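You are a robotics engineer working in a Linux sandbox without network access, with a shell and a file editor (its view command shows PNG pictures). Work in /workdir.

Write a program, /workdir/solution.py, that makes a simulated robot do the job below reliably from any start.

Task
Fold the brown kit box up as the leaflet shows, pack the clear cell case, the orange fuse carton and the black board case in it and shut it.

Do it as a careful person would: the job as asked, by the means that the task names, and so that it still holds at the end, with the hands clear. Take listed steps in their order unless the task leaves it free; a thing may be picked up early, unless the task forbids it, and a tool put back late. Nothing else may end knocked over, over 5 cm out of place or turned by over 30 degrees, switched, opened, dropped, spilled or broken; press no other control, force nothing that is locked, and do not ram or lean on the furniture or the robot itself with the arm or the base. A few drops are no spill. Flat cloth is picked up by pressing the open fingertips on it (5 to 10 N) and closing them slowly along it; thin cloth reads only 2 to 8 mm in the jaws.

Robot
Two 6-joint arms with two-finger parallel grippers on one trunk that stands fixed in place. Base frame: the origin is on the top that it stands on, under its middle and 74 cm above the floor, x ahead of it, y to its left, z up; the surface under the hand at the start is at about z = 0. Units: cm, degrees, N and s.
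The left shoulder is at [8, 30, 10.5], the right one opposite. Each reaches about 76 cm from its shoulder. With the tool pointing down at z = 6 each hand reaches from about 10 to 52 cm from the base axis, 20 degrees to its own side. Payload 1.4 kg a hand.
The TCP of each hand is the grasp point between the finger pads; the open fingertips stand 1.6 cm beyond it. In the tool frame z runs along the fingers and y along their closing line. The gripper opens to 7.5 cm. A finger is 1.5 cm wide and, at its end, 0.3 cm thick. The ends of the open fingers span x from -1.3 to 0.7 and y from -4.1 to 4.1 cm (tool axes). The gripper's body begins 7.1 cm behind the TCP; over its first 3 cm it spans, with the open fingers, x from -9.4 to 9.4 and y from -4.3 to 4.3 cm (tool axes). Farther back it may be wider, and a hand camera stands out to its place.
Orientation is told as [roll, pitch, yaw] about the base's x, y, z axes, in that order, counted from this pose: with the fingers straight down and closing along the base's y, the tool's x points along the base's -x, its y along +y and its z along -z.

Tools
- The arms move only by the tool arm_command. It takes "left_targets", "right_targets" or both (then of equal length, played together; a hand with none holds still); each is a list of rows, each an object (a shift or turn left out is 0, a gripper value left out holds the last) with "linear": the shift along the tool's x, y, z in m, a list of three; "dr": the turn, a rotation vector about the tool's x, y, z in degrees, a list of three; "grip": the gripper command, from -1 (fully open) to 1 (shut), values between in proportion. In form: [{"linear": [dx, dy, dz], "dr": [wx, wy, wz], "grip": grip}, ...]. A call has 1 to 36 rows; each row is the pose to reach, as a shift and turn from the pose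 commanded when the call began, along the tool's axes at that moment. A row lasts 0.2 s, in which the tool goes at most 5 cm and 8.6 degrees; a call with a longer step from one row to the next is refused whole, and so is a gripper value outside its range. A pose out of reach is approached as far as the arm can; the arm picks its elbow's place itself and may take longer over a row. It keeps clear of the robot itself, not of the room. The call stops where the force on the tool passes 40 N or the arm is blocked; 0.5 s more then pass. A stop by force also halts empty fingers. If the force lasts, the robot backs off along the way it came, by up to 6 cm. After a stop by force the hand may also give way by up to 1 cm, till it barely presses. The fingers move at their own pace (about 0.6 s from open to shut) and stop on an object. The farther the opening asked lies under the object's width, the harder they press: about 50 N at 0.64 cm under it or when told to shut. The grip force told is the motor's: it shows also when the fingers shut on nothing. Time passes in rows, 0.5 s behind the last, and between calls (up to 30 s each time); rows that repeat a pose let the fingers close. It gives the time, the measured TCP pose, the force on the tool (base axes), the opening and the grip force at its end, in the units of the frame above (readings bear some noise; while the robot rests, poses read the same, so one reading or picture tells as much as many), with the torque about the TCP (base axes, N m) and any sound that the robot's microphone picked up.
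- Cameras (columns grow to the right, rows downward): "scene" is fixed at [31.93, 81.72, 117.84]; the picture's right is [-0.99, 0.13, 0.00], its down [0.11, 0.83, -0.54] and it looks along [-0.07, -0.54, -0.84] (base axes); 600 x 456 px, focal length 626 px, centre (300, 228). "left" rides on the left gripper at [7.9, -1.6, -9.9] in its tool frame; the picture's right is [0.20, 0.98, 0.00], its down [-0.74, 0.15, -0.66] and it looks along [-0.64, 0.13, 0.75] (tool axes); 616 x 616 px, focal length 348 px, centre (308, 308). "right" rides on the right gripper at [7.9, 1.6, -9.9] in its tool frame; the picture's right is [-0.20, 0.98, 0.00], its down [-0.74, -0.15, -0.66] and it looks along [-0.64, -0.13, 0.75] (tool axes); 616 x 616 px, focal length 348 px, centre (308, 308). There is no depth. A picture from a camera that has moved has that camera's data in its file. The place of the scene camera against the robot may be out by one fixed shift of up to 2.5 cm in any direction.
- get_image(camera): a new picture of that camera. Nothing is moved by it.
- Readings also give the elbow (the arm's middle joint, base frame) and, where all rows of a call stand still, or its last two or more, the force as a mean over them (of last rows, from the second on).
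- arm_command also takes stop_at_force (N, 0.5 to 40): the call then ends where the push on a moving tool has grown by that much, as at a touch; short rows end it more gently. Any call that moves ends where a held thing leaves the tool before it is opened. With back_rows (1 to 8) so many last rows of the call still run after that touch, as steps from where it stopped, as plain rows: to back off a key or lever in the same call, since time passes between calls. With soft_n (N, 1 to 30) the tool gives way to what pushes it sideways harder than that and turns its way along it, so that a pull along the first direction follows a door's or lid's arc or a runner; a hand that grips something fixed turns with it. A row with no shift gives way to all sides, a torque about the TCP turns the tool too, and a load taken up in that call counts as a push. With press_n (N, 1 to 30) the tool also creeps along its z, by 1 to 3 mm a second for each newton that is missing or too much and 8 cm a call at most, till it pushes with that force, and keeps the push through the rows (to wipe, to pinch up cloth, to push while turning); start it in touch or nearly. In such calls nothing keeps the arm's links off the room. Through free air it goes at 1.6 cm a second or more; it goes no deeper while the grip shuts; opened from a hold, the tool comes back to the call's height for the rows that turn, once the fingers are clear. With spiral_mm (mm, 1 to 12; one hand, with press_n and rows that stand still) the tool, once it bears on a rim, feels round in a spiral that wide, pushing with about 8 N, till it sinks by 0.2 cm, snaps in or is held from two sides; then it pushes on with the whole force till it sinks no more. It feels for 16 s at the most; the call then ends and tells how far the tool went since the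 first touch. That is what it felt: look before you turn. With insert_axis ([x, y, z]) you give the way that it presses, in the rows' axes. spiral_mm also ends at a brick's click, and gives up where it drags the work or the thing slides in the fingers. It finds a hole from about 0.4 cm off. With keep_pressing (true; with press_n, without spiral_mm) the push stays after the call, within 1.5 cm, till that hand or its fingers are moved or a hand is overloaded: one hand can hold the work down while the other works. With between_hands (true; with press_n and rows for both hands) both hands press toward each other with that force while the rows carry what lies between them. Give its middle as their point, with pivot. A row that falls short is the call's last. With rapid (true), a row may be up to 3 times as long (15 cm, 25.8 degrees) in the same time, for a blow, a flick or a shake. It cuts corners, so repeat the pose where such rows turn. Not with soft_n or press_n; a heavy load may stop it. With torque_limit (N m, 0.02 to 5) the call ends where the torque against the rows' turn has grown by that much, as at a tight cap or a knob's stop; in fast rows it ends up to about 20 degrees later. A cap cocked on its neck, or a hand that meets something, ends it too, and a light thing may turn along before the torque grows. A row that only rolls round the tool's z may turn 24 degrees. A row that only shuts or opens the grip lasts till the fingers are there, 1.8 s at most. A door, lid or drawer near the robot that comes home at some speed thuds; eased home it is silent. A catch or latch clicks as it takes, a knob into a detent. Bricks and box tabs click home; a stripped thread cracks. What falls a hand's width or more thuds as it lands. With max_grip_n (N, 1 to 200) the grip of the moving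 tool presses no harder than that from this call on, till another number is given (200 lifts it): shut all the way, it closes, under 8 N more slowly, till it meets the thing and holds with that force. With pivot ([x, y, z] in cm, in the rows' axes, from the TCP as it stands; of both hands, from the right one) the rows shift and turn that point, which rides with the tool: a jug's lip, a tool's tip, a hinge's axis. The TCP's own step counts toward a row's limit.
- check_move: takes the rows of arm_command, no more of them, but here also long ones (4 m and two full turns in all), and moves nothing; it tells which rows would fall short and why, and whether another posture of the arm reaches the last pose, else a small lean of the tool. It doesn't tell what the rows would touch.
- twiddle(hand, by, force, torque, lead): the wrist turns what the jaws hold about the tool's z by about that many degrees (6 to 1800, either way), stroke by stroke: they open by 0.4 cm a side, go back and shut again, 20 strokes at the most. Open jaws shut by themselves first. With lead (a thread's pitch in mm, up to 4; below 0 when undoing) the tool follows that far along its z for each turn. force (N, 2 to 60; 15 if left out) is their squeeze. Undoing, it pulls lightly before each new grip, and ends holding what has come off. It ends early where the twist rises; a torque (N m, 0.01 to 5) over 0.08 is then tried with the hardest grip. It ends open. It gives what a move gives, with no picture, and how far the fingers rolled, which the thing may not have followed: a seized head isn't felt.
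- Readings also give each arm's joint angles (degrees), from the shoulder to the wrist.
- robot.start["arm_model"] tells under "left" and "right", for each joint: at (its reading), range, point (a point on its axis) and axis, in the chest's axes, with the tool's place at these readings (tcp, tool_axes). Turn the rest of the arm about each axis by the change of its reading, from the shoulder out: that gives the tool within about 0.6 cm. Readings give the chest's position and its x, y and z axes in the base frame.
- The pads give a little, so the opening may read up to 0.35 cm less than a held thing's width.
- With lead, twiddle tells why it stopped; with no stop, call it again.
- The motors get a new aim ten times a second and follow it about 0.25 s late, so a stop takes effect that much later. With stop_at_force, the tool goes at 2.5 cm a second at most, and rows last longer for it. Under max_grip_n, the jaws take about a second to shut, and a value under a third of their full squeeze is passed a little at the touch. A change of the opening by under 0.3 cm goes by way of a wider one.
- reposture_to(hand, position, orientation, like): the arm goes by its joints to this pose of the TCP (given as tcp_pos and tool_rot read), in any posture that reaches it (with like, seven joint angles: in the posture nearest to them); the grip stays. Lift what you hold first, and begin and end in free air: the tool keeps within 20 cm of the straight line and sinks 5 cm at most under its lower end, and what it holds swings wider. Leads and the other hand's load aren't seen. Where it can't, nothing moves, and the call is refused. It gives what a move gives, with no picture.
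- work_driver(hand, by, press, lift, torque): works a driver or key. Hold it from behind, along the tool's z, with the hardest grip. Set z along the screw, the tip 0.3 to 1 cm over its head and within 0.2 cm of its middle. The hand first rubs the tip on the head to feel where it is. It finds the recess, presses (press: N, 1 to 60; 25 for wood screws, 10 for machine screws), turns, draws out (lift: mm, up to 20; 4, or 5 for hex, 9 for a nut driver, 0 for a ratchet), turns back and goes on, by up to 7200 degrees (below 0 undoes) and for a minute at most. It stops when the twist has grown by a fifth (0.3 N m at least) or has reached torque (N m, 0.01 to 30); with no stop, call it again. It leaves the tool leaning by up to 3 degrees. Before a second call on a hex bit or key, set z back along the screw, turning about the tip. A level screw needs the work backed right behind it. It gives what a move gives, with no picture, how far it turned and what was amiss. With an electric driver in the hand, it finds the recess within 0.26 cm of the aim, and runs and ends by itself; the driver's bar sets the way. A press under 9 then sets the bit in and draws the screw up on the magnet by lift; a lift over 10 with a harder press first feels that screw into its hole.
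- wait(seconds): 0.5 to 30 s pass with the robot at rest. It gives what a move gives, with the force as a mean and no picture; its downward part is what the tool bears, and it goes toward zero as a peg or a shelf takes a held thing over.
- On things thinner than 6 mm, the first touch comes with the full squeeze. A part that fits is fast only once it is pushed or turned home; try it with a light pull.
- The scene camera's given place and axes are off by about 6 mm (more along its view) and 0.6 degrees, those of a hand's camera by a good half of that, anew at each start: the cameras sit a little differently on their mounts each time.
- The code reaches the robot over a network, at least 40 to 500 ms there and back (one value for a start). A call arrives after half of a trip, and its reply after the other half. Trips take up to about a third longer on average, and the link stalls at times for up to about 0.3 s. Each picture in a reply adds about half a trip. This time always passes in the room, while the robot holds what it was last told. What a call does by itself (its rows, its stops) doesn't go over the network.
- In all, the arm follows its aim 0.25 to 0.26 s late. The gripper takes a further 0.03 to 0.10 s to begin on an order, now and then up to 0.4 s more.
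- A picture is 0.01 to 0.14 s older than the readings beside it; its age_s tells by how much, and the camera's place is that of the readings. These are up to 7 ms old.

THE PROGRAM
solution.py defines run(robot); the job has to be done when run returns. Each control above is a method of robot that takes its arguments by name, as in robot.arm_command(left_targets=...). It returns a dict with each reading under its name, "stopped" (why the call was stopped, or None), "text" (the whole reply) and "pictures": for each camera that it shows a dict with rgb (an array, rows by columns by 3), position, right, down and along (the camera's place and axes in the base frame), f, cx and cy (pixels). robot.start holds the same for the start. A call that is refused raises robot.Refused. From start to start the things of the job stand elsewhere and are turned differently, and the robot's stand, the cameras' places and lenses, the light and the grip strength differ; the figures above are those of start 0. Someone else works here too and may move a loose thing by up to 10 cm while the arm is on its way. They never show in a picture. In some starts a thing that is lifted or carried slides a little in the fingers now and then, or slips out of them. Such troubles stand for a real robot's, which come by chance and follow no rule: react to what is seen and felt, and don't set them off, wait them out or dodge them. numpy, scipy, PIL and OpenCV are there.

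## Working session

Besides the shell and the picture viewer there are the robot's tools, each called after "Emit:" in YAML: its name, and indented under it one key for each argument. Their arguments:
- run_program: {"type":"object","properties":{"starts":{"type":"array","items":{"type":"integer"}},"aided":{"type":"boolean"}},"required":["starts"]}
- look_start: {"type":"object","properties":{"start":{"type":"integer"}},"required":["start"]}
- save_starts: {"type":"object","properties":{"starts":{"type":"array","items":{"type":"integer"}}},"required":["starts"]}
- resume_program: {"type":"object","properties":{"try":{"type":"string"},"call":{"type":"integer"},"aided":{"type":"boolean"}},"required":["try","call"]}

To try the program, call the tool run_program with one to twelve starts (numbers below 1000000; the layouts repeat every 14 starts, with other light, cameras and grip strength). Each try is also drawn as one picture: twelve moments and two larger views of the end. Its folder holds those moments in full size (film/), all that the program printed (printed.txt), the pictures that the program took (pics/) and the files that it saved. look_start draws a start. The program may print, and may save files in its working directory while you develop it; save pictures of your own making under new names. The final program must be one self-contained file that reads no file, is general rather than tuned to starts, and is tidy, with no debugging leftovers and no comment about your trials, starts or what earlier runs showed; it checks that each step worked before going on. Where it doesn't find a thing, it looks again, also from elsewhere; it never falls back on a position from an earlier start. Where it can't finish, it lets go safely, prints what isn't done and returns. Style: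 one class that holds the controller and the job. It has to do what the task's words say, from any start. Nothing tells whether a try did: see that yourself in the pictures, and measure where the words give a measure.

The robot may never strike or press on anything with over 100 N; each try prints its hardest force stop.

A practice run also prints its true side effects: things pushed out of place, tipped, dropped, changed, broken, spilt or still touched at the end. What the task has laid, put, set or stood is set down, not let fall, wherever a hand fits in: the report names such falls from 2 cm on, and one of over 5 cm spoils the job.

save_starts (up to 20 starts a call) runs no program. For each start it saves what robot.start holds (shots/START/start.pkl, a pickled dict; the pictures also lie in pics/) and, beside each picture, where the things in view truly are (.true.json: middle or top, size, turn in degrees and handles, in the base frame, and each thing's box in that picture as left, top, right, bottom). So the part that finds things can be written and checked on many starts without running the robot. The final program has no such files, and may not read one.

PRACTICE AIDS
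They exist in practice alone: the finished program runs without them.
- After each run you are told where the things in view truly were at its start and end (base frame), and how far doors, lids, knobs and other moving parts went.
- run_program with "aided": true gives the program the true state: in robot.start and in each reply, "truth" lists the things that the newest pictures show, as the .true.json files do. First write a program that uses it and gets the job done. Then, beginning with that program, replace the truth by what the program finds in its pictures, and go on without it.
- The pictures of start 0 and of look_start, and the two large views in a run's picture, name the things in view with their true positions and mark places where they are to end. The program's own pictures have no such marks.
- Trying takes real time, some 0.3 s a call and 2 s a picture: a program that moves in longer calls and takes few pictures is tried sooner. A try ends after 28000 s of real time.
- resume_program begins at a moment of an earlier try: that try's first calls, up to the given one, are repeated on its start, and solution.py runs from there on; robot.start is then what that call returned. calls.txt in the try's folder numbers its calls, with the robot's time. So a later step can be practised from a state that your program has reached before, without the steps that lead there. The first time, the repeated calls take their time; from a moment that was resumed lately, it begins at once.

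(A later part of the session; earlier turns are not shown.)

```bash
cd /workdir; cat src/20_plans.py src/40_shift.py
```

```text
    # ------------------------------------------------------------ choosing hands and postures
    def hold_rooms(self, hand, pose, hold):
        """The usable ways of a hold, the room that each leaves, and the arm's balls at it."""
        R, t = frame_of(pose)
        rows = all_placed(hold.ways, pose)
        q, reach = joint_angles(hand, rows.tip - rows.axes @ TIP, rows.axes)
        usable = np.flatnonzero((within_limits(q) > 0) & (reach > 0))
        rows = chosen(rows, usable)
        room, arm = self.rate(hand, rows, self.obstacles('box'))
        good = np.flatnonzero(room > -.5)
        usable, room, arm, rows = usable[good], room[good], arm[:, good], chosen(rows, good)
        room = np.minimum(room, self.rate(hand, eased(rows, HOVER))[0])
        if len(hold.card):
            room = np.minimum(room, gaps(arm[0, :, 1:-4], BALLS[1:-4, 4], hold.card @ R.T + t, np.full(len(hold.card), -.4)))
        return usable, room, arm

    def best_plan(self, pose, options):
        """Of some options, the plan with most room at a pose of the box."""
        R, t = frame_of(pose)
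        rated, things = [], self.obstacles('box')
        for option in options:
            room, arm = self.rate(option.hand, stacked(placed(sum(option.stages.values(), []), pose)), things)
            rated.append((min(room.min(), 2 + room.min() / 50), option, arm))
        best, known = NO_PLAN, {}
        for room, (hand, stages, holds_), arm in sorted(rated, key=lambda r: -r[0])[:10]:
            if room <= best.room + .1:
                break
            card, ways = holds_[0].card @ R.T + t, []
            if len(card):
                room = min(room, gaps(arm[0, :, 1:WRIST + 3], BALLS[1:WRIST + 3, 4], card, np.zeros(len(card))).min())
            names = np.repeat(list(stages), [len(stage) for stage in stages.values()])
            for hold in holds_:
                if (id(hold), hand) not in known:
                    known[id(hold), hand] = self.hold_rooms(OTHER[hand], pose, hold)
                usable, held, holder = known[id(hold), hand]
                good = np.flatnonzero(held > best.room)
                if room <= best.room or not len(good):
                    break
                scores = np.minimum(held[good], 2)
                for k, row in product((0, 1), np.flatnonzero(np.isin(names, hold.stages or names))):
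                    scores = np.minimum(scores, gaps(holder[k, good, 2:], BULK[2:], arm[k, row, 2:], BULK[2:]) - .5)
                    good, scores = good[scores >= min(best.room, scores.max())], scores[scores >= min(best.room, scores.max())]
                scores -= 1.5 * (1 + hold.ways.axes[usable[good], 2, 2])
                room = min(room, scores.max())
                ways.append(chosen(hold.ways, usable[good[scores.argmax()]]))
            if room > best.room and len(ways) == len(holds_):
                best = Plan(room, hand, stages, ways)
        return best

    def reach_room(self, option, poses):
        """The room that some of an option's ways leave at each pose of the box; -9 where there is next to none."""
        hand, ways = option.hand, sum(option.stages.values(), [])
        room, alive = np.full(len(poses), 9.), np.arange(len(poses))
        keys = [ways[k] for k in np.unique(np.linspace(0, len(ways) - 1, 9).round().astype(int))]
        for way in keys[::4]:
            if len(alive):
                rows = riding(way, poses[alive])
                q, reach = joint_angles(hand, rows.tip - rows.axes @ TIP, rows.axes)
                alive = alive[(within_limits(q - self.errors[hand][:6]) > 0) & (reach > 0)]
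        for way in keys[::2] + keys[1::2]:
            if len(alive):
                room[alive] = np.minimum(room[alive], self.rate(hand, riding(way, poses[alive]))[0])
                alive = alive[room[alive] > .3]
        return np.where(np.isin(np.arange(len(poses)), alive), room, -9)

    def mirrored(self, step):
        """A step's name as it is on this table."""
        return ' '.join(OTHER.get(word, word) for word in step.split()) if self.mirror < 0 else step

    def is_flat(self):
        """Whether the box has no side yet by which it could be turned."""
        return max(self.folds[hand + ' side'] for hand in HANDS) < 55

    def stations(self, step):
        """Poses to which the box might be brought for a step, the present one first, and how unwelcome each is."""
        now, flip = self.pose, vec(1, self.mirror, self.mirror)
        if self.is_flat():
            usual = (BENCH + now[2] * Z * self.mirror)[None] * flip
            poses = list(product(np.arange(13., 40, 1.5), np.arange(-36., 37, 1.5), [now[2]]))
        else:
            usual = np.array(STATIONS[self.mirrored(step)]) * flip
            near = np.array(list(product(range(-2, 3), repeat=3))) * vec(1.5, 1.5, 7.5)
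            poses = np.vstack([*(usual[:, None] + near), list(product(range(14, 39, 2), range(-36, 37, 3), range(-180, 180, 15)))])
        poses = np.vstack([now, poses])
        costs = distance(poses[:, None], usual).min(1) / (30 if self.is_flat() else 15) + distance(poses, now) / 100
        costs[0] -= .35
        return poses, costs

    def station(self, step, options, plan_at):
        """The worth of the best pose of the box for one of a step's options, and that pose (or None)."""
        poses, costs = self.stations(step)
        card, things = box_points((0, 0, 0), self.folds)[::2], self.obstacles('box') * vec(1, 1, 0)
        best = (-9., None)
        for part in np.split(np.argsort(costs), (70, 300, 1000, 3000)):
            if not len(part) or best[0] > 1.2 - costs[part[0]]:
                break
            part = part[(self.table_room(card, poses[part], things, OVERHANG) > 1.2) | (part == 0)]
            rooms = np.array([self.reach_room(option, poses[part]) for option in options])
            hopes = np.minimum(rooms.max(0), 1.5) - costs[part]
            for _ in range(12):
                if not len(part) or hopes.max() < best[0] + .1:
                    break
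                k = hopes.argmax()
                room = plan_at(poses[part[k]], [options[i] for i in np.flatnonzero(rooms[:, k] > 0)]).room
                if room > .3 and min(room, 1.5) - costs[part[k]] > best[0]:
                    best = min(room, 1.5) - costs[part[k]], poses[part[k]]
                apart = distance(poses[part], poses[part[k]]) / 5
                hopes -= np.where(apart == 0, 9, np.clip(1.5 - room, .1, 1) * np.maximum(1.5 - apart, 0))
        return best

    def bring(self, step, options, plan_at):
        """Brings the box to where there is room for a step, and gives the plan for it there."""
        self.watch_items()
        for attempt in range(4):
            pose = self.station(step, options, plan_at)[1]
            if pose is None:
                break
            self.shift_box(pose, 2.2 - .4 * attempt)
            plan = plan_at(self.pose, options)
            if plan.room > .3 - .15 * attempt:
                return plan
        raise Trouble('the arms have no room')

    def options(self, step):
        """The ways in which a step may be done, each with the ways of holding the box meanwhile."""
        def hold(ways, *changes, stages=None, tilt=0., margin=.8):
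            R, t = tipped(1, tilt)
            card, edges = (np.vstack([box_points((0, 0, 0), {**self.folds, **change}, points) for change in changes or [{step: 0}]])
                           @ R.T + t for points in (PANEL_POINTS, PANEL_EDGES))
            clear = np.min([finger_room(eased(ways, up * Z), edges[edges[:, 2] > 1.5]) for up in (0, 2)], 0) > margin
            return Hold(chosen(ways, clear), card[card[:, 2] > 1.5], stages)

        side, found = SIDE.get(step.split()[0]), []
        rising = [{'back': angle, 'lid': 0} for angle in (50, 90)]
        if step.endswith('side'):
            push = -side * Y
            for spot in (-3, 0, 3):
                hinge = PANELS[step].hinge + spot * X
                held = hold(holds([hinge + span * push for span in (10.5, 13.5, 16.5)], 27, -5 * push))
                found += [({**prise_ways(hinge, push, 3.88, 16, f), **crease_ways(hinge, push, 3.88, 152, f)}, [held]) for f in (1, -1)]
        elif step.endswith('ear'):
            end = -1 if 'front' in step else 1
            held = hold(holds([(-end * 2, -side * 4), (-end * 2, side * 3), (-9, 0), (13, 4), (13, -4), (19, 0)], 12))
            found = [(ear_ways(side, end, lean, toward, heel), [held])
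                     for lean, toward in ((12, 10), (16, 10), (20, -25), (20, 45), (26, 10), (28, -35), (28, 55))
                     for heel in ((65, 85), (35, 85), (0, 85), (-45, 90), (65, 130))]
        elif step == 'front':
            held = hold(holds([(2, -3), (2, 3), (3.5, 0)], 20, -2 * X))
            for f in (1, -1):
                stages = {**chain_ways(vec(-6.4, .6 * f, .15), X, 8.15, f, (14, 32, 50, 70, 90)), **roll_ways(.6 * f, f)}
                first = 'inside' if self.clicks else 'behind' if self.folds['rim'] > 25 else 'under'
                found.append((dict(list(stages.items())[list(stages).index(first):]), [held]))
        elif step.endswith(('wing', 'flap')):
            angle, newtons, spots, spans = (152, 4.5, (X, 2 * X), (6, 8.5, 11)) if side else (106, 6., (-3 * Y, 0, 3 * Y), (5, 6.5))
            push, raised = -PANELS[step].outward, self.folds['back']
            for hinge in (PANELS[step].hinge + spot for spot in spots):
                held = hold(holds([hinge + span * push for span in spans], 25, -3 * push), tilt=raised)
                found += [(ramp_ways(hinge, push, raised, angle, newtons, roll, sway), [held])
                          for roll in (-90, 0, 90) for sway in (-18, 0, 18)]
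        elif step == 'back':
            held = hold(holds([(-1.5, -4), (-1.5, 4), (1, -4), (1, 4)], 16), *rising, {'back': 90, 'lid': 12})
            found = [(back_ways(3 * s, roll * s, sway * s), [held]) for s in (1, -1) for roll in (-90, 0) for sway in (20, 34)]
        elif step == 'shut':
            angle = np.clip(self.folds['back'] + self.folds['lid'] - 10, 47, 90)
            for size, slot, *_ in list(ITEMS.values())[::2]:
                y = -4.5 * np.sign(slot)
                held = hold(holds([(-2.5, 1.2 * slot)], 12, height=size[2] + CARD), *rising, {'back': 90, 'lid': 41},
                            stages=['behind', 'draw'])
                backed = hold(stoppers(y), {'back': 90, 'lid': 64}, stages=['cradle', 'fold', 'tuck', 'press'], margin=-.1)
                found += [(shut_ways(y, f, sway, start, angle), [held, backed])
                          for f, sway, start in product((1, -1), (-30, -15, 0, 15, 30), (12, 0, -20))]
        return [Option(hand, *option) for option in found if option[0] for hand in HANDS]

    def tip_options(self, end, angle):
        """The ways of tipping the box by a side over its front or back crease, each with the card that is lifted."""
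        card, tilts = box_points((0, 0, 0), self.folds), [tipped(end, a) for a in np.linspace(0, angle, 6)]
        lifted, found = [card[card[:, 0] * end < 6.4] @ T.T + shift for T, shift in tilts], []
        for side, closing, lean in product((1, -1), (1, -1), (0, 12, 24, 36)):
            grip = side_grip(side, 0, closing, -end * lean)
            grip = side_grip(side, end * (4.7 - (finger_end(2.4) @ grip.axes[0] * end).max()), closing, -end * lean)
            held = [Way(T @ grip.tip + shift, T @ grip.axes, 0., -3 * Z * (k > 0)) for k, (T, shift) in enumerate(tilts)]
            found += [Option(hand, {'down': [eased(grip, 4.5 * Z), grip], 'tip': held}, lifted) for hand in HANDS]
        return found

    def tip_plan(self, pose, options):
        """The best of these at a pose of the box; in place of holds it has the points that the other arm must keep off."""
        R, t = frame_of(pose)
        best = NO_PLAN
        for hand, stages, lifted in options:
            room, arm = self.rate(hand, stacked(placed(stages['down'] + stages['tip'], pose)), self.obstacles('box'))
            if room.min() > best.room:
                swept = [points @ R.T + t for points in lifted]
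                room = min(room.min(), 2, *(gaps(middle[1:FINGERS], BALLS[1:FINGERS, 4], points, np.zeros(len(points)))
                                            for middle, points in zip(arm[0, 3:], swept[1:])))
                room -= .15 * (4.7 - abs(stages['down'][1].tip[0]))
                if room > best.room:
                    best = Plan(room, hand, stages, np.vstack(swept + list(arm[0])))
        return best

    # ------------------------------------------------------------ moving the box about
    def table_room(self, shape, poses, points, overhang=0.):
        """Least gap, at each pose, between a thing's points and the trunk, the arms' bases, fixed things, the edge and points."""
        world = shape @ inverse(about(Z, poses[:, 2])) + (poses * vec(1, 1, 0))[:, None]
        gap = np.minimum(np.hypot(world[..., 0], world[..., 1]) - 5.5, self.ground_room(world, overhang))
        bases = np.hypot(world[..., 0] - 6, np.maximum(np.abs(np.abs(world[..., 1]) - 30) - 6, 0)) - 4.5
        gap = np.where(shape[:, 2] > .8, np.minimum(gap, bases), gap).min(1)
        if len(points):
            gap = np.minimum(gap, gaps(world, np.zeros(len(shape)), points, np.zeros(len(points))) - .7)
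        return gap

    def box_route(self, goal):
        """Poses that take the box to a goal with as much room as can be had on a short way."""
        shape, start = box_points((0, 0, 0), self.folds)[::2], self.pose
        things = self.obstacles('box') * vec(1, 1, 0)
        ends = self.table_room(shape, np.array([start, goal]), things, OVERHANG)
        turn, best = wrap(goal[2] - start[2]), (-np.inf, None)
        for attempt in range(300):
            end = vec(goal[0], goal[1], start[2] + turn - (360 * np.sign(turn) if abs(turn) > 130 and attempt % 2 else 0))
            stops = [start + (end - start) * k + self.random.normal(size=3) * vec(6, 6, 0 if self.is_flat() else 15)
                     for k in np.sort(self.random.random(0 if attempt < 2 else 1 + attempt % 3 // 2))]
            poses = glide([start, *stops, end], 5)
            gone = np.arange(len(poses))
            needed = np.minimum(2, np.minimum(ends[0] + .2 * gone, ends[1] + .2 * gone[::-1]) - .3)
            score = 25 * min((self.table_room(shape, poses[::2], things, OVERHANG) - needed[::2]).min(), 0) - len(poses)
            if score > best[0]:
                best = score, poses
            if attempt in (1, 80) and best[0] == -len(best[1]):
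                break
        return best[1]

    def box_grips(self):
        """Ways to take hold of the box: a standing side between the jaws, or else two fingertips on the flat card."""
        if self.is_flat():
            return [Way(vec(x, 0, CARD), about(heading(a), lean) @ tool_axes(-Z, heading(a)), OPEN, -9 * Z)
                    for x in (4.5, -2, 12) for a in range(0, 360, 45) for lean in (0, 20, -20)]
        return [Way(vec(0, 9.3 * SIDE[hand], 1.7), about(Y, lean) @ tool_axes(-Z, closing * Y), 2.6 if self.packed else 3.5)
                for hand in HANDS if self.folds[hand + ' side'] >= 55 for closing in (1, -1) for lean in (0, 20, -20, 35, -35)]

    def shift_box(self, goal, within):
        """Slides the box over the table to a pose, taking hold as often as it needs."""
        for attempt in range(10):
            if self.is_flat():
                goal = vec(goal[0], goal[1], self.pose[2])
            if distance(self.pose, goal) < within + .1 * attempt:
                return
            poses, things, best = self.box_route(goal), self.obstacles('box'), (0, None)
            card = box_points((0, 0, 0), self.folds)
            for hand, grip in product(HANDS, self.box_grips()):
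                room, arm = self.rate(hand, riding(grip, poses), things)
                room[0] = min(room[0], self.rate(hand, riding(eased(grip, 5 * Z), poses[:1]))[0][0])
                count = np.argmin(np.r_[room, 0] > .7)
                if count > 1:
                    tall = card[card[:, 2] > 4.6] @ about(Z, poses[0, 2]).T + poses[0] * vec(1, 1, 0)
                    clear = gaps(arm[0, 0, WRIST:], BALLS[WRIST:, 4], tall, np.zeros(len(tall))) if len(tall) else 3
                    score = count + min(room[:count].min(), clear, 3) / 2 - 8 * (1 + grip.axes[2, 2]) - .3 * abs(grip.tip[0] - 4.5) + 4
                    if score > best[0] and clear > 0:
                        best = score, (hand, grip, poses[:count])
            if best[1] is None:
                raise Trouble('no hand can move the box')
            self.slide(*best[1])
        raise Trouble('the box does not get to its place')

    def slide(self, hand, grip, poses):
        """Leads the box along some poses by one grip."""
        pinch, above = not grip.force.any(), eased(grip, 5 * Z)
        held = grip._replace(width=0.) if pinch else grip
        self.make_way(hand, riding(grip, poses[::2]))
        self.travel(hand, placed([above], self.pose)[0])
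        self.confirm_box(hand)
        self.work({hand: [above, eased(grip, Z)]}, 1.5)
        self.work({hand: [eased(grip), held, held]}, .4, max_grip_n=30)
        poses, lead = poses + np.linspace(1, 0, len(poses))[:, None] * wrap(self.pose - poses[0]), np.zeros(3)
        for part in [poses[k:k + 4] for k in range(1, len(poses), 4)] + [poses[-1:]]:
            ways = [placed([held], pose + lead)[0] for pose in part]
            self.move({hand: ways if pinch else dragging(ways, part[-1] - self.pose)}, 1.5 if pinch else 1.)
            self.pose = pose_held(self.here(hand), grip)
            lead = np.clip(lead + .8 * wrap(part[-1] - self.pose), -vec(3, 3, 12), vec(3, 3, 12))
        self.work({hand: [eased(held), eased(grip), eased(grip), above]})
        self.loosen(vec(.8, .8, 3) if pinch else LOOSE)
        if not any([self.see_box(self.snap(camera)) for camera in ((hand,) if pinch else ('scene', hand))]):
            self.find_box()

    # ------------------------------------------------------------ carrying the things
    def grip_rooms(self, name, pose, box_pose, width):
        """The room that each hand has with each grip of a thing at a pose, and on its way down to it."""
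        card, edges = (box_points(box_pose, self.folds, points) for points in (PANEL_POINTS, PANEL_EDGES))
        near = np.vstack([edges[edges[:, 2] > 1.5]] + [item_points(other, at) for other, at in self.items.items() if other != name])
        grips = all_placed(item_grips(name)[0], pose)
        grips = grips._replace(width=np.maximum(grips.width, width))
        room = np.min([[self.rate(hand, eased(grips, up * Z), card[card[:, 2] > 4.6])[0] for hand in HANDS] for up in (0, 5.5)], 0)
        return np.minimum(np.minimum(room, 2), 2 * finger_room(grips, near) + .2)

    def carry_choices(self, name, goal, box_pose):
        """Room, hand, grip and end pose for taking a thing to a goal, the best first."""
        start, (grips, costs) = self.items[name], item_grips(name)
        at_start, choices = self.grip_rooms(name, start, box_pose, self.opening(name)), []
        for turn in wrap(goal[2] - start[2]) + vec(0, 180, -180):
            end = vec(goal[0], goal[1], start[2] + turn)
            room = np.minimum(at_start, self.grip_rooms(name, end, box_pose, 0))
            choices += [(room[h, k] - costs[k] - abs(turn) / 300, room[h, k], HANDS[h], chosen(grips, k), end)
                        for h, k in np.argwhere(room > .3)]
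        return [choice[1:] for choice in sorted(choices, key=lambda choice: -choice[0])]

    def carry_plan(self, name, goal):
        """The hand, the grip, and the poses and heights on the way that take a thing to a goal, or None."""
        start, points = self.items[name], self.obstacles(name)
        tall, shape = points[points[:, 2] > 4.6], item_points(name, (0, 0, 0)) + 4 * Z
        choices, random = self.carry_choices(name, goal, self.pose), np.random.default_rng(0)
        for attempt in range(120 * bool(choices)):
            room, hand, grip, end = choices[random.integers(min(len(choices), 1 + attempt // 3))]
            stops = round_the_base(hand, start, end, (23, 18, 28)[attempt % 3]) + random.normal(size=3) * attempt * vec(.07, .07, .25)
            poses = glide([start, *stops, end], 0, 2, 8)
            heights = np.interp(self.table_room(shape * vec(1, 1, 0), poses, points * vec(1, 1, 0), 9), (3, 7), (5, 2))
            rows, ends = riding(grip, poses), self.table_room(shape, poses[[0, -1]], tall)
            if self.table_room(shape, poses, tall).min() > min(.8, ends.min() - .2) and \
                    self.rate(hand, eased(rows, heights[:, None] * Z), tall)[0].min() > min(.5, room - .2):
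                return hand, grip, poses, heights
        return None

    def in_box(self, pose):
        """A pose in the box frame."""
        R, t = frame_of(self.pose)
        return R.T @ (pose * vec(1, 1, 0) - t) + wrap(2 * (pose[2] - self.pose[2])) / 2 * Z

    def lies_in_box(self, name):
        return (np.abs(self.in_box(self.items[name])[:2]) < (6.4, 9.15)).all()

    def opening(self, name):
        """How wide the jaws may open round a thing where it lies."""
        return ITEMS[name].size[1] + 1.2 if self.lies_in_box(name) else OPEN

    def confirm_item(self, name, hand):
        """Corrects a thing's place from where a hand is, and tells by how much."""
        before = self.items[name]
        share, pose = self.see_item(name, self.snap(hand), CARD * self.lies_in_box(name))
        if share < .35:
            del self.items[name]
            raise Trouble(f'the {name} is not where it was')
        self.items[name] = vec(pose[0], pose[1], before[2] + wrap(2 * (pose[2] - before[2])) / 2)
        return distance(self.items[name], before)

    def holds_item(self, name, hand):
        return abs(self.readings[hand + '_gripper_width'] + .15 - ITEMS[name].size[1]) < .7

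    def carry(self, name, goal, into_box=False):
        """Picks a thing up, sets it down at a goal (one in the box frame, if it is to go into the box) and looks at it there."""
        def at(pose, height, width):
            return placed([grip._replace(tip=grip.tip + height * Z, width=width)], pose)[0]

        def goal_now():
            R, t = frame_of(self.pose)
            return R @ goal + t + self.pose[2] * Z if into_box else goal

        def set_down(pose, floor, width):
            self.move({hand: [at(pose, floor + 1, 0)] * 2})
            self.move({hand: [at(pose, floor, 0)]}, .3)
            self.move({hand: [at(pose, floor, width)] * 2 + [at(pose, 5.5, width)]})
            self.items[name] = pose

        for _ in range(4):
            plan = self.carry_plan(name, goal_now())
            if plan is None:
                raise Trouble(f'no hand can carry the {name}')
            hand, grip, poses, heights = plan
            self.calibrate(hand)
            self.make_way(hand, riding(eased(grip, 4 * Z), poses[::2]))
            width = self.opening(name)
            self.travel(hand, at(self.items[name], 5.5, width))
            if self.confirm_item(name, hand) < 3:
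                break
        poses[0], planned = self.items.pop(name), goal_now()
        self.move({hand: [at(poses[0], height, width) for height in (5, 1, .4, 0)]})
        self.move({hand: [at(poses[0], 0, 0)] * 2}, max_grip_n=25)
        if not self.holds_item(name, hand):
            raise Trouble(f'the jaws have not got the {name}')
        ways = [at(pose, height, 0) for pose, height in zip(poses, heights)]
        self.move({hand: ways}, 2.5)
        if not self.holds_item(name, hand):
            raise Trouble(f'the {name} has slipped from the jaws')
        if into_box and (self.see_box(self.snap(hand)) is False or distance(goal_now(), planned) > 2.5):
            self.move({hand: ways[::-1]}, 2.5)
            set_down(poses[0], 0, width)
            raise Trouble('the box is not where it was')
        end = goal_now()
        end[2] = poses[-1, 2] + wrap(2 * (end[2] - poses[-1, 2])) / 2
        self.move({hand: [at(end, heights[-1], 0)]})
        set_down(end, CARD * into_box, ITEMS[name].size[1] + (.8 if into_box else 3))
        self.move({hand: [at(end, 5.5, OPEN)] * 2})
        self.confirm_item(name, hand)

    def drag_plan(self, name):
        """The hand, its way of pressing on a thing and the poses that take that to where it is easier to grip, or None."""
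        start, shape = self.items[name], item_points(name, (0, 0, 0))
        taken = np.vstack([self.obstacles(name), box_points(self.pose, self.folds)]) * vec(1, 1, 0)
        presses, needed = holds([0 * Z], 5, height=ITEMS[name].size[2]), min(self.table_room(shape, start[None], taken)[0] - .3, 1)

        def ease(pose):
            return np.mean([np.sort(self.grip_rooms(name, pose + turn * Z, self.pose, OPEN).max(0))[-8:].clip(-2) for turn in (-12, 12)])

        ways = [glide([start, start + far * heading(azimuth)], 0) for far in (5, 9, 14) for azimuth in range(0, 360, 24)]
        ways = [(ease(poses[-1]) - len(poses) / 50, poses) for poses in ways if self.table_room(shape, poses, taken).min() > needed]
        for _, poses in sorted(ways, key=lambda way: -way[0]):
            rooms = np.min([[self.rate(hand, all_placed(rows, pose), self.obstacles(name))[0] for hand in HANDS]
                            for rows in (presses, eased(presses, HOVER)) for pose in poses[[0, len(poses) // 2, -1]]], 0)
            if rooms.max() > .3:
                h, k = np.unravel_index((np.minimum(rooms, 2) - 1.5 * presses.axes[:, 2, 2]).argmax(), rooms.shape)
                return HANDS[h], chosen(presses, k), poses
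        return None

    def drag(self, name):
        """Draws a thing that no grip can take away over the table, by the fingertips on its top."""
        plan = self.drag_plan(name)
        if plan is None:
            raise Trouble(f'the {name} is out of reach')
        hand, press, poses = plan
        self.calibrate(hand)
        self.make_way(hand, riding(press, poses))
        self.travel(hand, placed([eased(press, HOVER)], poses[0])[0])
        if self.confirm_item(name, hand) < 2:
            poses += np.linspace(1, 0, len(poses))[:, None] * (self.items.pop(name) - poses[0])
            self.move({hand: placed([eased(press, Z), eased(press), press], poses[0])}, .4)
            self.move({hand: dragging([placed([press], pose)[0] for pose in poses], poses[-1] - poses[0])}, .8)
            self.rise(hand, 6)
            self.items[name] = poses[-1]
            self.confirm_item(name, hand)

    def in_the_way(self, name):
        return np.linalg.norm((self.items[name] - BENCH * vec(1, self.mirror, 0))[:2]) < BENCH_RADIUS

    def parking(self, name):
        """A place out of the box's way to which a thing can be carried, or None."""
        spots = GROUND[::2, ::2].reshape(-1, 3)
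        taken = np.vstack([self.obstacles(name), box_points(self.pose, self.folds)[::3]]) * vec(1, 1, 0)
        room = self.table_room(Z[None], spots, taken)
        away = np.linalg.norm(spots - BENCH * vec(1, self.mirror, 0), axis=1) - BENCH_RADIUS
        from_base = spots - vec(6, 0, 0) - 30 * np.sign(spots[:, 1:2]) * Y
        radius = np.linalg.norm(from_base, axis=1)
        scores = np.minimum(away, 12) + np.minimum(room, 11) + 6 * (spots[:, 1] * self.mirror > 0) - np.abs(radius - 32) / 4
        scores[(away < 3) | (room < 7) | (radius < 17) | (radius > 48)] = -np.inf
        for _ in range(25):
            k = scores.argmax()
            if np.isinf(scores[k]):
                break
            goal = spots[k] + np.degrees(np.arctan2(from_base[k, 1], from_base[k, 0])) * Z
            if self.carry_plan(name, goal):
                return goal
            scores[np.linalg.norm(spots - spots[k], axis=1) < 5] = -np.inf
        return None
```

```bash
cd /workdir; cat src/50_job.py; cat dev/sim.py
```

```text
    # ------------------------------------------------------------ the steps
    def take(self, step, press=True):
        """Brings the box to a good place for a step, has one hand hold it there and takes the other to its start."""
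        plan = self.bring(step, self.options(step), self.best_plan)
        holder, hold = OTHER[plan.hand], plan.holds[0]
        near = eased(hold, Z) if press else lid_press(hold, self.folds['back'] + 7)
        self.park(plan.hand)
        self.travel(holder, placed([eased(near, 2.2 * Z * press + Z * (not press))], self.pose)[0])
        self.confirm_box(holder)
        self.work({holder: [near]}, 1.5, max_grip_n=30)
        if press:
            self.work({holder: [eased(hold), hold]}, .4)
        start = next(iter(plan.stages.values()))[0]
        self.travel(plan.hand, placed([start], self.pose)[0])
        self.confirm_box(plan.hand)
        self.work({plan.hand: [start]}, max_grip_n=30)
        self.begun = True
        return plan.hand, plan.stages, plan.holds

    def finish(self, step, hand, sure=False):
        """Lets the box go and looks at what the step has done."""
        self.expect(outcomes(step)[0])
        self.rise(OTHER[hand], 6.5)
        try:
            self.park(OTHER[hand])
        except Trouble:
            self.park_both()
        self.inspect(hand, outcomes(step)[:1 if sure else None])

    def slipped(self, hand):
        """Whether a finger has shot past the edge that it pushes against."""
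        return self.lag(hand, unit(self.aim[hand].force * vec(1, 1, 0)))[0] < -2.2

    def lift_edge(self, hand, ways):
        """Lifts a side's edge with more and more force till it is high enough; tells whether the finger has stayed on it."""
        low = self.here(hand).tip[2]
        for way in ways:
            if self.slipped(hand) or self.here(hand).tip[2] > low + 1.45:
                break
            self.work({hand: [way]}, .2)
        return not self.slipped(hand)

    def prise(self, hand, stages, bent):
        """Bites into a flat side's edge and lifts it; once the crease is bent a little, the next bite gets under the edge."""
        for _ in range(5):
            self.work({hand: stages['down'][:1]}, 1.5)
            self.work({hand: stages['down'][1:]}, .5)
            self.work({hand: stages['bite']}, .5)
            lifted = self.lift_edge(hand, stages['lift'])
            if bent:
                return
            if lifted:
                bent = True
                self.pause(2)
            self.work({hand: stages['let go']}, 1.5)
        raise Trouble('the finger slips off the edge')

    def fold_side(self, step):
        for hand in HANDS:
            self.calibrate(hand, 3)
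        hand, stages, _ = self.take(step)
        if self.folds[step] < 25:
            self.prise(hand, stages, self.folds[step] > 6)
        else:
            self.work({hand: stages['down'][:2]}, 1.5)
        self.work({hand: stages['sweep'][:1] if self.folds[step] < 55 else [eased(stages['sweep'][0])]}, .5)
        self.follow(hand, stages['sweep'][1:], 14)
        self.pause(7)
        self.work({hand: stages['back']}, 1)
        self.finish(step, hand)

    def fold_ear(self, step):
        hand, stages, _ = self.take(step)
        self.work({hand: stages['down']})
        self.work({hand: stages['sweep']}, .6)
        self.pause(5)
        self.work({hand: stages['back'] + stages['square']}, 1)
        self.finish(step, hand)

    def start_crease(self, step):
        """Tips the box by a side, so that the table bends the front's or the back's crease and leaves it a little raised."""
        end, angle, seconds = (-1, 28, 3) if 'front' in step else (1, 46, 4)
        _, hand, stages, needed = self.bring(step, self.tip_options(end, angle), self.tip_plan)
        self.park(OTHER[hand], needed)
        self.travel(hand, placed(stages['down'], self.pose)[0])
        self.confirm_box(hand)
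        self.begun = True
        self.work({hand: stages['down']})
        self.work({hand: stages['tip'][:1] * 2}, max_grip_n=200)
        self.work({hand: stages['tip']})
        self.pause(seconds)
        self.work({hand: stages['tip'][::-1]})
        self.work({hand: stages['down'][::-1]})
        self.loosen(vec(.8, .8, 2.5))
        self.inspect(hand, outcomes(step))

    def fold_front(self, step):
        """Raises the front wall, rolls its inner wall over the ears and pushes the tabs into their slots."""
        hand, stages, _ = self.take(step)
        if 'under' in stages:
            self.work({hand: stages['under']}, .5)
            self.work({hand: stages['raise']}, 1)
            self.work({hand: stages['pinch']})
            self.work({hand: stages['bend']}, .7)
            self.pause(2)
            self.work({hand: stages['leave']})
        if 'roll' in stages:
            self.work({hand: stages['behind']})
            self.work({hand: stages['roll']}, .7)
            self.follow(hand, stages['tuck'], 12, .6)
            self.pause(2)
        else:
            self.work({hand: stages['inside']}, 1)
        self.work({hand: stages['near']}, .5)
        self.work({hand: stages['clinch']}, .5, max_grip_n=200)
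        for way in stages['latch']:
            if self.clicks < 2:
                self.work({hand: [way] * 2}, .5)
        self.work({hand: stages['off']}, .5)
        self.finish(step, hand, sure=self.clicks > 0)

    def fold_wing(self, step):
        """Folds a wing or the flap up: it rides up on a finger as the lid is pressed flat."""
        hand, stages, (hold,) = self.take(step, press=False)
        self.work({hand: stages['under'][1:]}, .7)
        self.work({OTHER[hand]: [lid_press(hold, self.folds['back'] * k) for k in (1, .5)]}, .6)
        self.work({OTHER[hand]: [eased(hold), hold], hand: stages['meet']}, .6)
        self.follow(hand, stages['sweep'][:4], 9)
        self.follow(hand, stages['sweep'][4:], 16, 1., .7, 3)
        self.pause(4 if step == 'flap' else 6)
        self.work({hand: stages['back']}, 1)
        self.finish(step, hand)

    def raise_back(self, step):
        hand, stages, _ = self.take(step)
        self.work({hand: stages['under'][1:]})
        self.work({hand: stages['raise']}, 1.2)
        self.pause(5)
        self.work({hand: stages['back']}, 1.5)
        self.finish(step, hand)

    def shut_lid(self, step):
        """Draws the lid over, then tucks the flap in while the other hand stands behind the box."""
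        hand, stages, (hold, stopper) = self.take(step)
        holder, along = OTHER[hand], hold.axes[:, 2]
        self.work({hand: stages['behind'][1:]})
        self.work({hand: stages['draw']}, 1.)
        self.work({holder: [eased(hold), eased(hold, 2 * Z - along), eased(hold, 3 * Z - 2 * along - 3.5 * X)]})
        self.expect({'back': 90, 'lid': 41})
        self.park(holder)
        self.follow(hand, stages['swing'], 8, 1.5, .5, 3)
        self.expect({'lid': 64})
        self.travel(holder, placed([eased(stopper, HOVER + X)], self.pose)[0])
        self.work({holder: [eased(stopper, X), eased(stopper)]}, .6)
        self.work({hand: stages['cradle']}, .4)
        for way in stages['fold'] + stages['tuck']:
            self.work({hand: [way], holder: [stopper]}, .4)
        self.work({hand: stages['press'][:1], holder: [eased(stopper)]}, .4)
        if self.lag(hand, -Z)[0] < .8:
            self.work({hand: stages['press'][1:]}, .4)
        self.work({holder: [eased(stopper, HOVER + X)]})
        self.pause(5)
        self.rise(hand, 9)
        self.finish(step, hand)

    def put_away(self, name):
        """Takes a thing to a handy place out of the box's way."""
        for _ in range(3):
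            goal = self.parking(name)
            if goal is not None:
                return self.carry(name, goal)
            self.drag(name)
        raise Trouble(f'no hand can carry the {name}')

    def set_aside(self, name):
        if name not in self.items:
            self.find_item(name)
        self.aside.append(name)
        if self.in_the_way(name):
            self.put_away(name)

    def pack(self, name):
        """Brings the box to where a thing, and if it can be those after it, can be put in; then puts that thing in."""
        def goal(other, pose):
            R, t = frame_of(pose)
            return R @ Y * ITEMS[other].slot + t + pose[2] * Z

        def room(other, pose):
            choices = self.carry_choices(other, goal(other, pose), pose)
            return min(choices[0][0], 1) if choices else -1

        def plan_at(pose, _):
            first = room(name, pose)
            return NO_PLAN._replace(room=first + .3 * sum(first > 0 and room(other, pose) > 0 for other in self.items if other != name))

        def options():
            scores = self.grip_rooms(name, self.items[name], self.pose, OPEN)
            best = np.argsort(np.where(scores > .3, costs - scores, 99), axis=None)[:min(12, (scores > .3).sum())]
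            return [Option(HANDS[h], {'down': [eased(chosen(grips, k), slot + up * Z) for up in (5.5, 0)]}, None)
                    for h, k in zip(*np.unravel_index(best, scores.shape))]

        if name not in self.items:
            self.find_item(name)
        slot, (grips, costs) = ITEMS[name].slot * Y, item_grips(name)
        if not self.lies_in_box(name):
            if not options() or self.station('pack', options(), plan_at)[1] is None:
                self.put_away(name)
            self.bring('pack', options(), plan_at)
            if self.carry_plan(name, goal(name, self.pose)) is None:
                return self.put_away(name)
        self.carry(name, slot, into_box=True)
        if (np.abs(self.in_box(self.items[name]) - slot) < (2, 1, 14)).all():
            self.packed.append(name)
            del self.items[name]

    # ------------------------------------------------------------ the job
    def recover(self, guesses):
        """Looks at the box anew after a mishap; the guesses tell how the creases that were worked on may stand."""
        self.doubt = loosened(self.doubt, fold_slots(name for name, angle in self.folds.items() if abs(angle) > 5), 4)
        if guesses:
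            self.expect(guesses[0])
        self.find_box(guesses[1:])
        if guesses:
            self.inspect(self.nearer_hand(self.pose), [{name: self.folds[name] for name in guesses[0]}] + guesses)

    def achieve(self, step, action, done, tries=6):
        """Repeats a step till it is done; after a mishap it lets go and looks anew."""
        guesses = None
        for attempt in range(tries + 1):
            try:
                if guesses is not None:
                    self.recover(guesses)
                self.begun, guesses, before = False, None, self.folds
                if done():
                    return
                if attempt < tries:
                    action(step)
            except Trouble as trouble:
                print(f'{step}: {trouble}')
                self.let_go()
                if guesses is None:
                    guesses = [{name: before[name] for name in outcomes(step)[0]}] + outcomes(step) if self.begun else []
        raise Trouble(f'it did not succeed in {tries} tries')

    def steps(self):
        """The steps in their order: name, action, and how to tell that it is done."""
        def beyond(crease, angle):
            return lambda: self.folds[crease] > angle

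        for name in ITEMS:
            yield name, self.set_aside, lambda: self.aside.count(name) > 2 or name in self.items and not self.in_the_way(name)
        sides = sorted(('left side', 'right side'), key=lambda step: -self.station(step, self.options(step), self.best_plan)[0])
        for step in sides:
            yield step, self.fold_side, beyond(step, 80)
        for step in map(self.mirrored, ('right back ear', 'right front ear', 'left front ear', 'left back ear')):
            yield step, self.fold_ear, beyond(step, 70)
        yield 'front crease', self.start_crease, beyond('front', 7)
        self.clicks = 0
        yield 'front', self.fold_front, lambda: self.clicks >= 2
        self.expect({'front': 89, 'rim': 84, 'inner': 96}, 1.)
        yield 'back crease', self.start_crease, beyond('back', 8)
        for step in map(self.mirrored, ('left wing', 'right wing')):
            yield step, self.fold_wing, beyond(step, 85)
        yield 'flap', self.fold_wing, beyond('flap', 55)
        yield 'back', self.raise_back, beyond('back', 38)
        for name in ITEMS:
            yield name, self.pack, lambda: name in self.packed
        yield 'shut', self.shut_lid, lambda: self.folds['back'] + self.folds['lid'] > 172

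    def do_job(self):
        step = 'survey'
        try:
            self.survey()
            for step, action, done in self.steps():
                self.achieve(step, action, done)
            print('The box is folded, packed and shut.')
        except Trouble as trouble:
            print(f'Not done: the step "{step}" and those after it, because {trouble}.')
            self.let_go()
        with suppress(Trouble):
            self.park_both()


def run(robot):
    BoxPacker(robot).do_job()
"""dry run on a kinematic stand-in with drawn pictures: python3 dev/sim.py START [file]; log in /tmp/dry/START/log.txt"""
import sys,os,pickle,json,glob,time
os.environ['OMP_NUM_THREADS']='1'
K=int(sys.argv[1]); SRC=sys.argv[2] if len(sys.argv)>2 else '/workdir/solution.py'
os.makedirs(f'/tmp/dry/{K}',exist_ok=True); os.chdir(f'/tmp/dry/{K}'); open('sol.py','w').write(open(SRC).read())
exec(compile(open('sol.py').read(),'sol.py','exec')); cv2.setNumThreads(1)
LEAF={0:(49.3,-5.3,-136),1:(62,9,-130),2:(55.9,4.2,-139),3:(49.4,-1.8,-125),4:(58,10,-138),5:(61,9.6,-133),6:(53.1,-4,-133),7:(58,5,-135),8:(64,9.5,-146),9:(54.7,-15.6,-85),10:(53.8,-17.4,-83),11:(50.7,1.1,-126),12:(54.7,8.8,-142),13:(57.4,5.5,-141)}
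def truths(k):
    T={}
    for f in glob.glob(f'/workdir/shots/{k}/pics/*.true.json'):
        J=json.load(open(f))
        for t in (J if isinstance(J,list) else J['things']): T[t['name']]=t
    return T
class Sim:
    class Refused(Exception): pass
    def __init__(s,k):
        s.start=pickle.load(open(f'/workdir/shots/{k}/start.pkl','rb')); s.o=dict(s.start); s.dry=True; s.sliding=None; s.held={}; s.rs=np.random.RandomState(k)
        T={}
        for j in range(k%14,28,14): T.update(truths(j))
        s.W=W=BoxPacker(s); W.state[:60]+=UNSURE[:60]*s.rs.normal(size=60)*.7
        b=T['brown kit box']; W.pose=vec(*b['centre'][:2],b['yaw']+90); W.items={n:vec(*T[n]['centre'][:2],T[n]['yaw']+90) for n in ITEMS}
        s.leaf=vec(*LEAF[k%14]); t=T.get('parts bin'); s.bin=(vec(*t['centre'][:2],t['yaw']),vec(*t['size'])) if t else None
        W.blocks=[block(s.leaf,s.leaf[2],LEAFLET,22)]+([block(s.bin[0],s.bin[0][2],s.bin[1])] if t else [])
        if k%14 in (9,10): s.top=np.array([(-8,42,0),(66,42,0),(66,-75,0),(-8,-75,0)],float); s.wall=s.top[1:3]
        else: u,v=heading(-45),heading(45); s.top=np.array([a*u+b*v for a,b in ((-21.5,-32),(-21.5,92),(46,92),(46,-32))]); s.wall=s.top[2:]
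        s.mounts={}
        for c,p in s.start['pictures'].items():
            m=Eye(vec(*p['position']),np.array([p[a] for a in('right','down','along')]).T,vec(p['f'],p['cx']-.5,p['cy']-.5))
            if c in HANDS: t,R=(f[5] for f in links(c,W.read_angles(c))); m=Eye(R.T@(m.origin-t),R.T@m.axes,m.lens)
            s.mounts[c]=m,np.asarray(p['rgb']).shape
        s.o.update(stopped=None,text=''); s.cmd={h:7.5 for h in HANDS}; s.worst=0; s.cpu=0
        s.start=s.reply(); s.start['pictures']={c:s.draw(c) for c in s.mounts}
    def reply(s):
        W=s.W; s.W.readings=s.o
        s.o['truth']=[dict(name='brown kit box',centre=[*W.pose[:2],.2],yaw=W.pose[2]-90,tilt=0)]+[dict(name='brown kit box '+k,now=W.folds[v]) for k,v in TN.items()]+[dict(name=n,centre=[*p[:2],1],yaw=p[2]-90,tilt=0) for n,p in W.items.items()]
        return dict(s.o)
    def fold(s,f):
        s.W.expect({k:v+s.rs.normal()*(1 if v>80 else 2) for k,v in f.items()})
    def draw(s,c):
        W=s.W; m,shape=s.mounts[c]; q=W.read_angles(c) if c in HANDS else None; w=s.o[c+'_gripper_width'] if c in HANDS else None
        view=View(c,q,w,m,None,None); eye=W.eye(view); im=np.full(shape,(200,200,195),np.uint8); L=[]
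        def poly(P,col,e=eye):
            d=(P-e.origin)@e.axes[:,2]
            if d.max()<1: return
            P=np.vstack([P[d>1]]+[a+(b-a)*(1-da)/(db-da) for a,da in zip(P[d<=1],d[d<=1]) for b,db in zip(P[d>1],d[d>1])])
            cv2.fillConvexPoly(im,cv2.convexHull(np.round(np.clip(project(e,P)[0],-6e4,6e4)*8).astype(np.int32)),col,cv2.LINE_8,3)
        poly(s.top,(125,155,190)); poly(np.vstack([s.wall,s.wall+60*Z]),(170,172,170))
        def solid(pose,size,z=0): R,t=frame_of(pose); return np.array(list(product((-.5,.5),(-.5,.5),(0,1))))*size@R.T+t+z*Z
        R,t=frame_of(s.leaf); poly(np.array([(x,y,z) for x in(-21,21) for y,z in((-9.65,0),(1,26.5))])@R.T+t,(225,220,205))
        if s.bin: poly(solid(*s.bin),(120,120,118))
        for P in slabs(W.pose,W.folds): L.append((1e3 if P[:,2].max()<.6 else np.linalg.norm(P.mean(0)-eye.origin),P,(175,140,115)))
        for n,p in W.items.items():
            z=next((W.here(h).tip[2]-g[2] for h,g in s.held.items() if g[0]==n and g[2]!=-1),0.); P=solid(p,ITEMS[n].seen,z)
            L.append((np.linalg.norm(P.mean(0)-eye.origin),P,{GREEN:(100,165,110),ORANGE:(225,105,50),YELLOW:(205,190,50)}[ITEMS[n].sort]))
        for _,P,col in sorted(L,key=lambda l:-l[0]): poly(P,col)
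        W.aim={h:W.aim[h]._replace(width=s.o[h+'_gripper_width']) for h in HANDS}
        mask=cv2.erode(W.robot_in(view._replace(colours=im)),np.ones((7,7)))
        im[mask>0]=(35,35,35); im=cv2.GaussianBlur(im,(0,0),.6)
        if c in HANDS: t,R=(f[5] for f in links(c,q)); m=Eye(t+R@m.origin,R@m.axes,m.lens)
        if os.environ.get('PICS'): cv2.imwrite(f"p{s.o['time_s']:07.1f}{c}.png",im[...,::-1])
        return dict(rgb=im,position=m.origin,right=m.axes[:,0],down=m.axes[:,1],along=m.axes[:,2],f=m.lens[0],cx=m.lens[1]+.5,cy=m.lens[2]+.5)
    def arm_command(s,**kw):
        W=s.W; W.readings=s.o; s.o['text']=''
        for h in HANDS:
            rows=kw.get(h+'_targets')
            if not rows: continue
            assert len(rows)<=36
            p=np.array(s.o[h+'_tcp_pos']); R=Rotation.from_euler('xyz',s.o[h+'_tool_rot'],degrees=True).as_matrix()@DOWN
            L=np.array([[0,0,0]]+[r['linear'] for r in rows])*100; assert np.linalg.norm(np.diff(L,axis=0),axis=1).max()<5,'step'
            A=Rotation.from_rotvec([[0,0,0]]+[r['dr'] for r in rows],degrees=True); assert (A[:-1].inv()*A[1:]).magnitude().max()<np.radians(8.6),'turn'
            q=joint_angles(h,p+L[1:]@R.T,R@A[1:].as_matrix())[0]+W.errors[h][:6]; B=balls(h,q,0.); o=OTHER[h]
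            g={'arms':gaps(balls(h,q-W.errors[h][:6],0.),BULK,balls(o,W.read_angles(o),0.),BULK).min()-.8,'body':W.body_room(h,B).min(),'block':min(((B[:,4:]@n.T-d).max(-1)-BALLS[4:,4]).min() for n,d in W.blocks)}
            for k,v in g.items():
                if v<-.8: s.o['text']+=f'HIT {h} {k} {v:.1f}\n'
            w=(1-rows[-1]['grip'])*3.75; n=len(rows)
            s.o[h+'_tcp_pos']=list(p+R@L[-1]); s.o[h+'_tool_rot']=list(Rotation.from_matrix(R@A[-1].as_matrix()@DOWN).as_euler('xyz',degrees=True))
            now=W.here(h); flat=W.is_flat()
            if h in s.held and (w>s.cmd[h]+.1 or s.held[h][2]==-1 and now.tip[2]>4 or s.held[h][0]=='box' and flat and now.tip[2]>-.3): del s.held[h]
            if h not in s.held:
                def grip(pose): R,t=frame_of(pose); return Way(R.T@(now.tip-t),R.T@now.axes)
                if s.sliding==h and (now.tip[2]<-.3 if flat else w<.1): s.held[h]='box',grip(W.pose),0
                elif sys._getframe(3).f_back.f_back.f_code.co_name=='drag' or sys._getframe(3).f_back.f_code.co_name=='drag':
                    for name,pose in W.items.items():
                        if np.abs(grip(pose).tip[:2]).max()<3 and now.tip[2]<ITEMS[name].size[2]+.3: s.held[h]=name,grip(pose),-1
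                elif w<.1<s.cmd[h]:
                    for name,pose in W.items.items():
                        g=grip(pose)
                        if np.abs(g.tip[:2]).max()<1.8 and g.tip[2]<2: s.held[h]=name,g._replace(tip=g.tip*vec(1,0,1)),g.tip[2]; s.o['text']+=f'grasp at {g.tip}\n'
            if h in s.held:
                name,g,_=s.held[h]
                if name=='box':
                    new=pose_held(now,g); gap=W.table_room(box_points((0,0,0),W.folds),new[None],W.obstacles('box')*vec(1,1,0) if not W.lies_in_box('clear cell case') else [],9)[0]
                    if gap<-.5: s.o['text']+=f'HIT box {gap:.1f} at {new}\n'
                    for m in ITEMS:
                        if W.lies_in_box(m): r=W.in_box(W.items[m]); R,t=frame_of(new); W.items[m]=R@(r*vec(1,1,0))+t+(r[2]+new[2])*Z
                    W.pose=new
                else: W.items[name]=pose_held(now,g)
            s.cmd[h]=w; has=h in s.held and s.held[h][0]!='box' and s.held[h][2]!=-1; s.o[h+'_gripper_width']=ITEMS[s.held[h][0]].size[1]-.2 if has else w; s.o[h+'_gripper_force']=25*has
        if kw.get('max_grip_n')==200 and 70<W.folds['left front ear'] and 6<W.folds['front']<70: s.o['text']+='heard: click, click'
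        s.o['time_s']+=.2*n+.7
        return s.reply()
    def reposture_to(s,hand,position,orientation,like=None): s.o[hand+'_tcp_pos']=position; s.o[hand+'_tool_rot']=orientation; s.o['time_s']+=2; s.o['text']=''; return s.reply()
    def wait(s,seconds): s.o['time_s']+=seconds; s.o['text']=''; return s.reply()
    def get_image(s,camera): s.o['time_s']+=.3; return {**s.reply(),'pictures':{camera:s.draw(camera)}}
if os.environ.get('PROF'):
    import cProfile; cProfile.run('run(Sim(K))','prof')
else: run(Sim(K))
```

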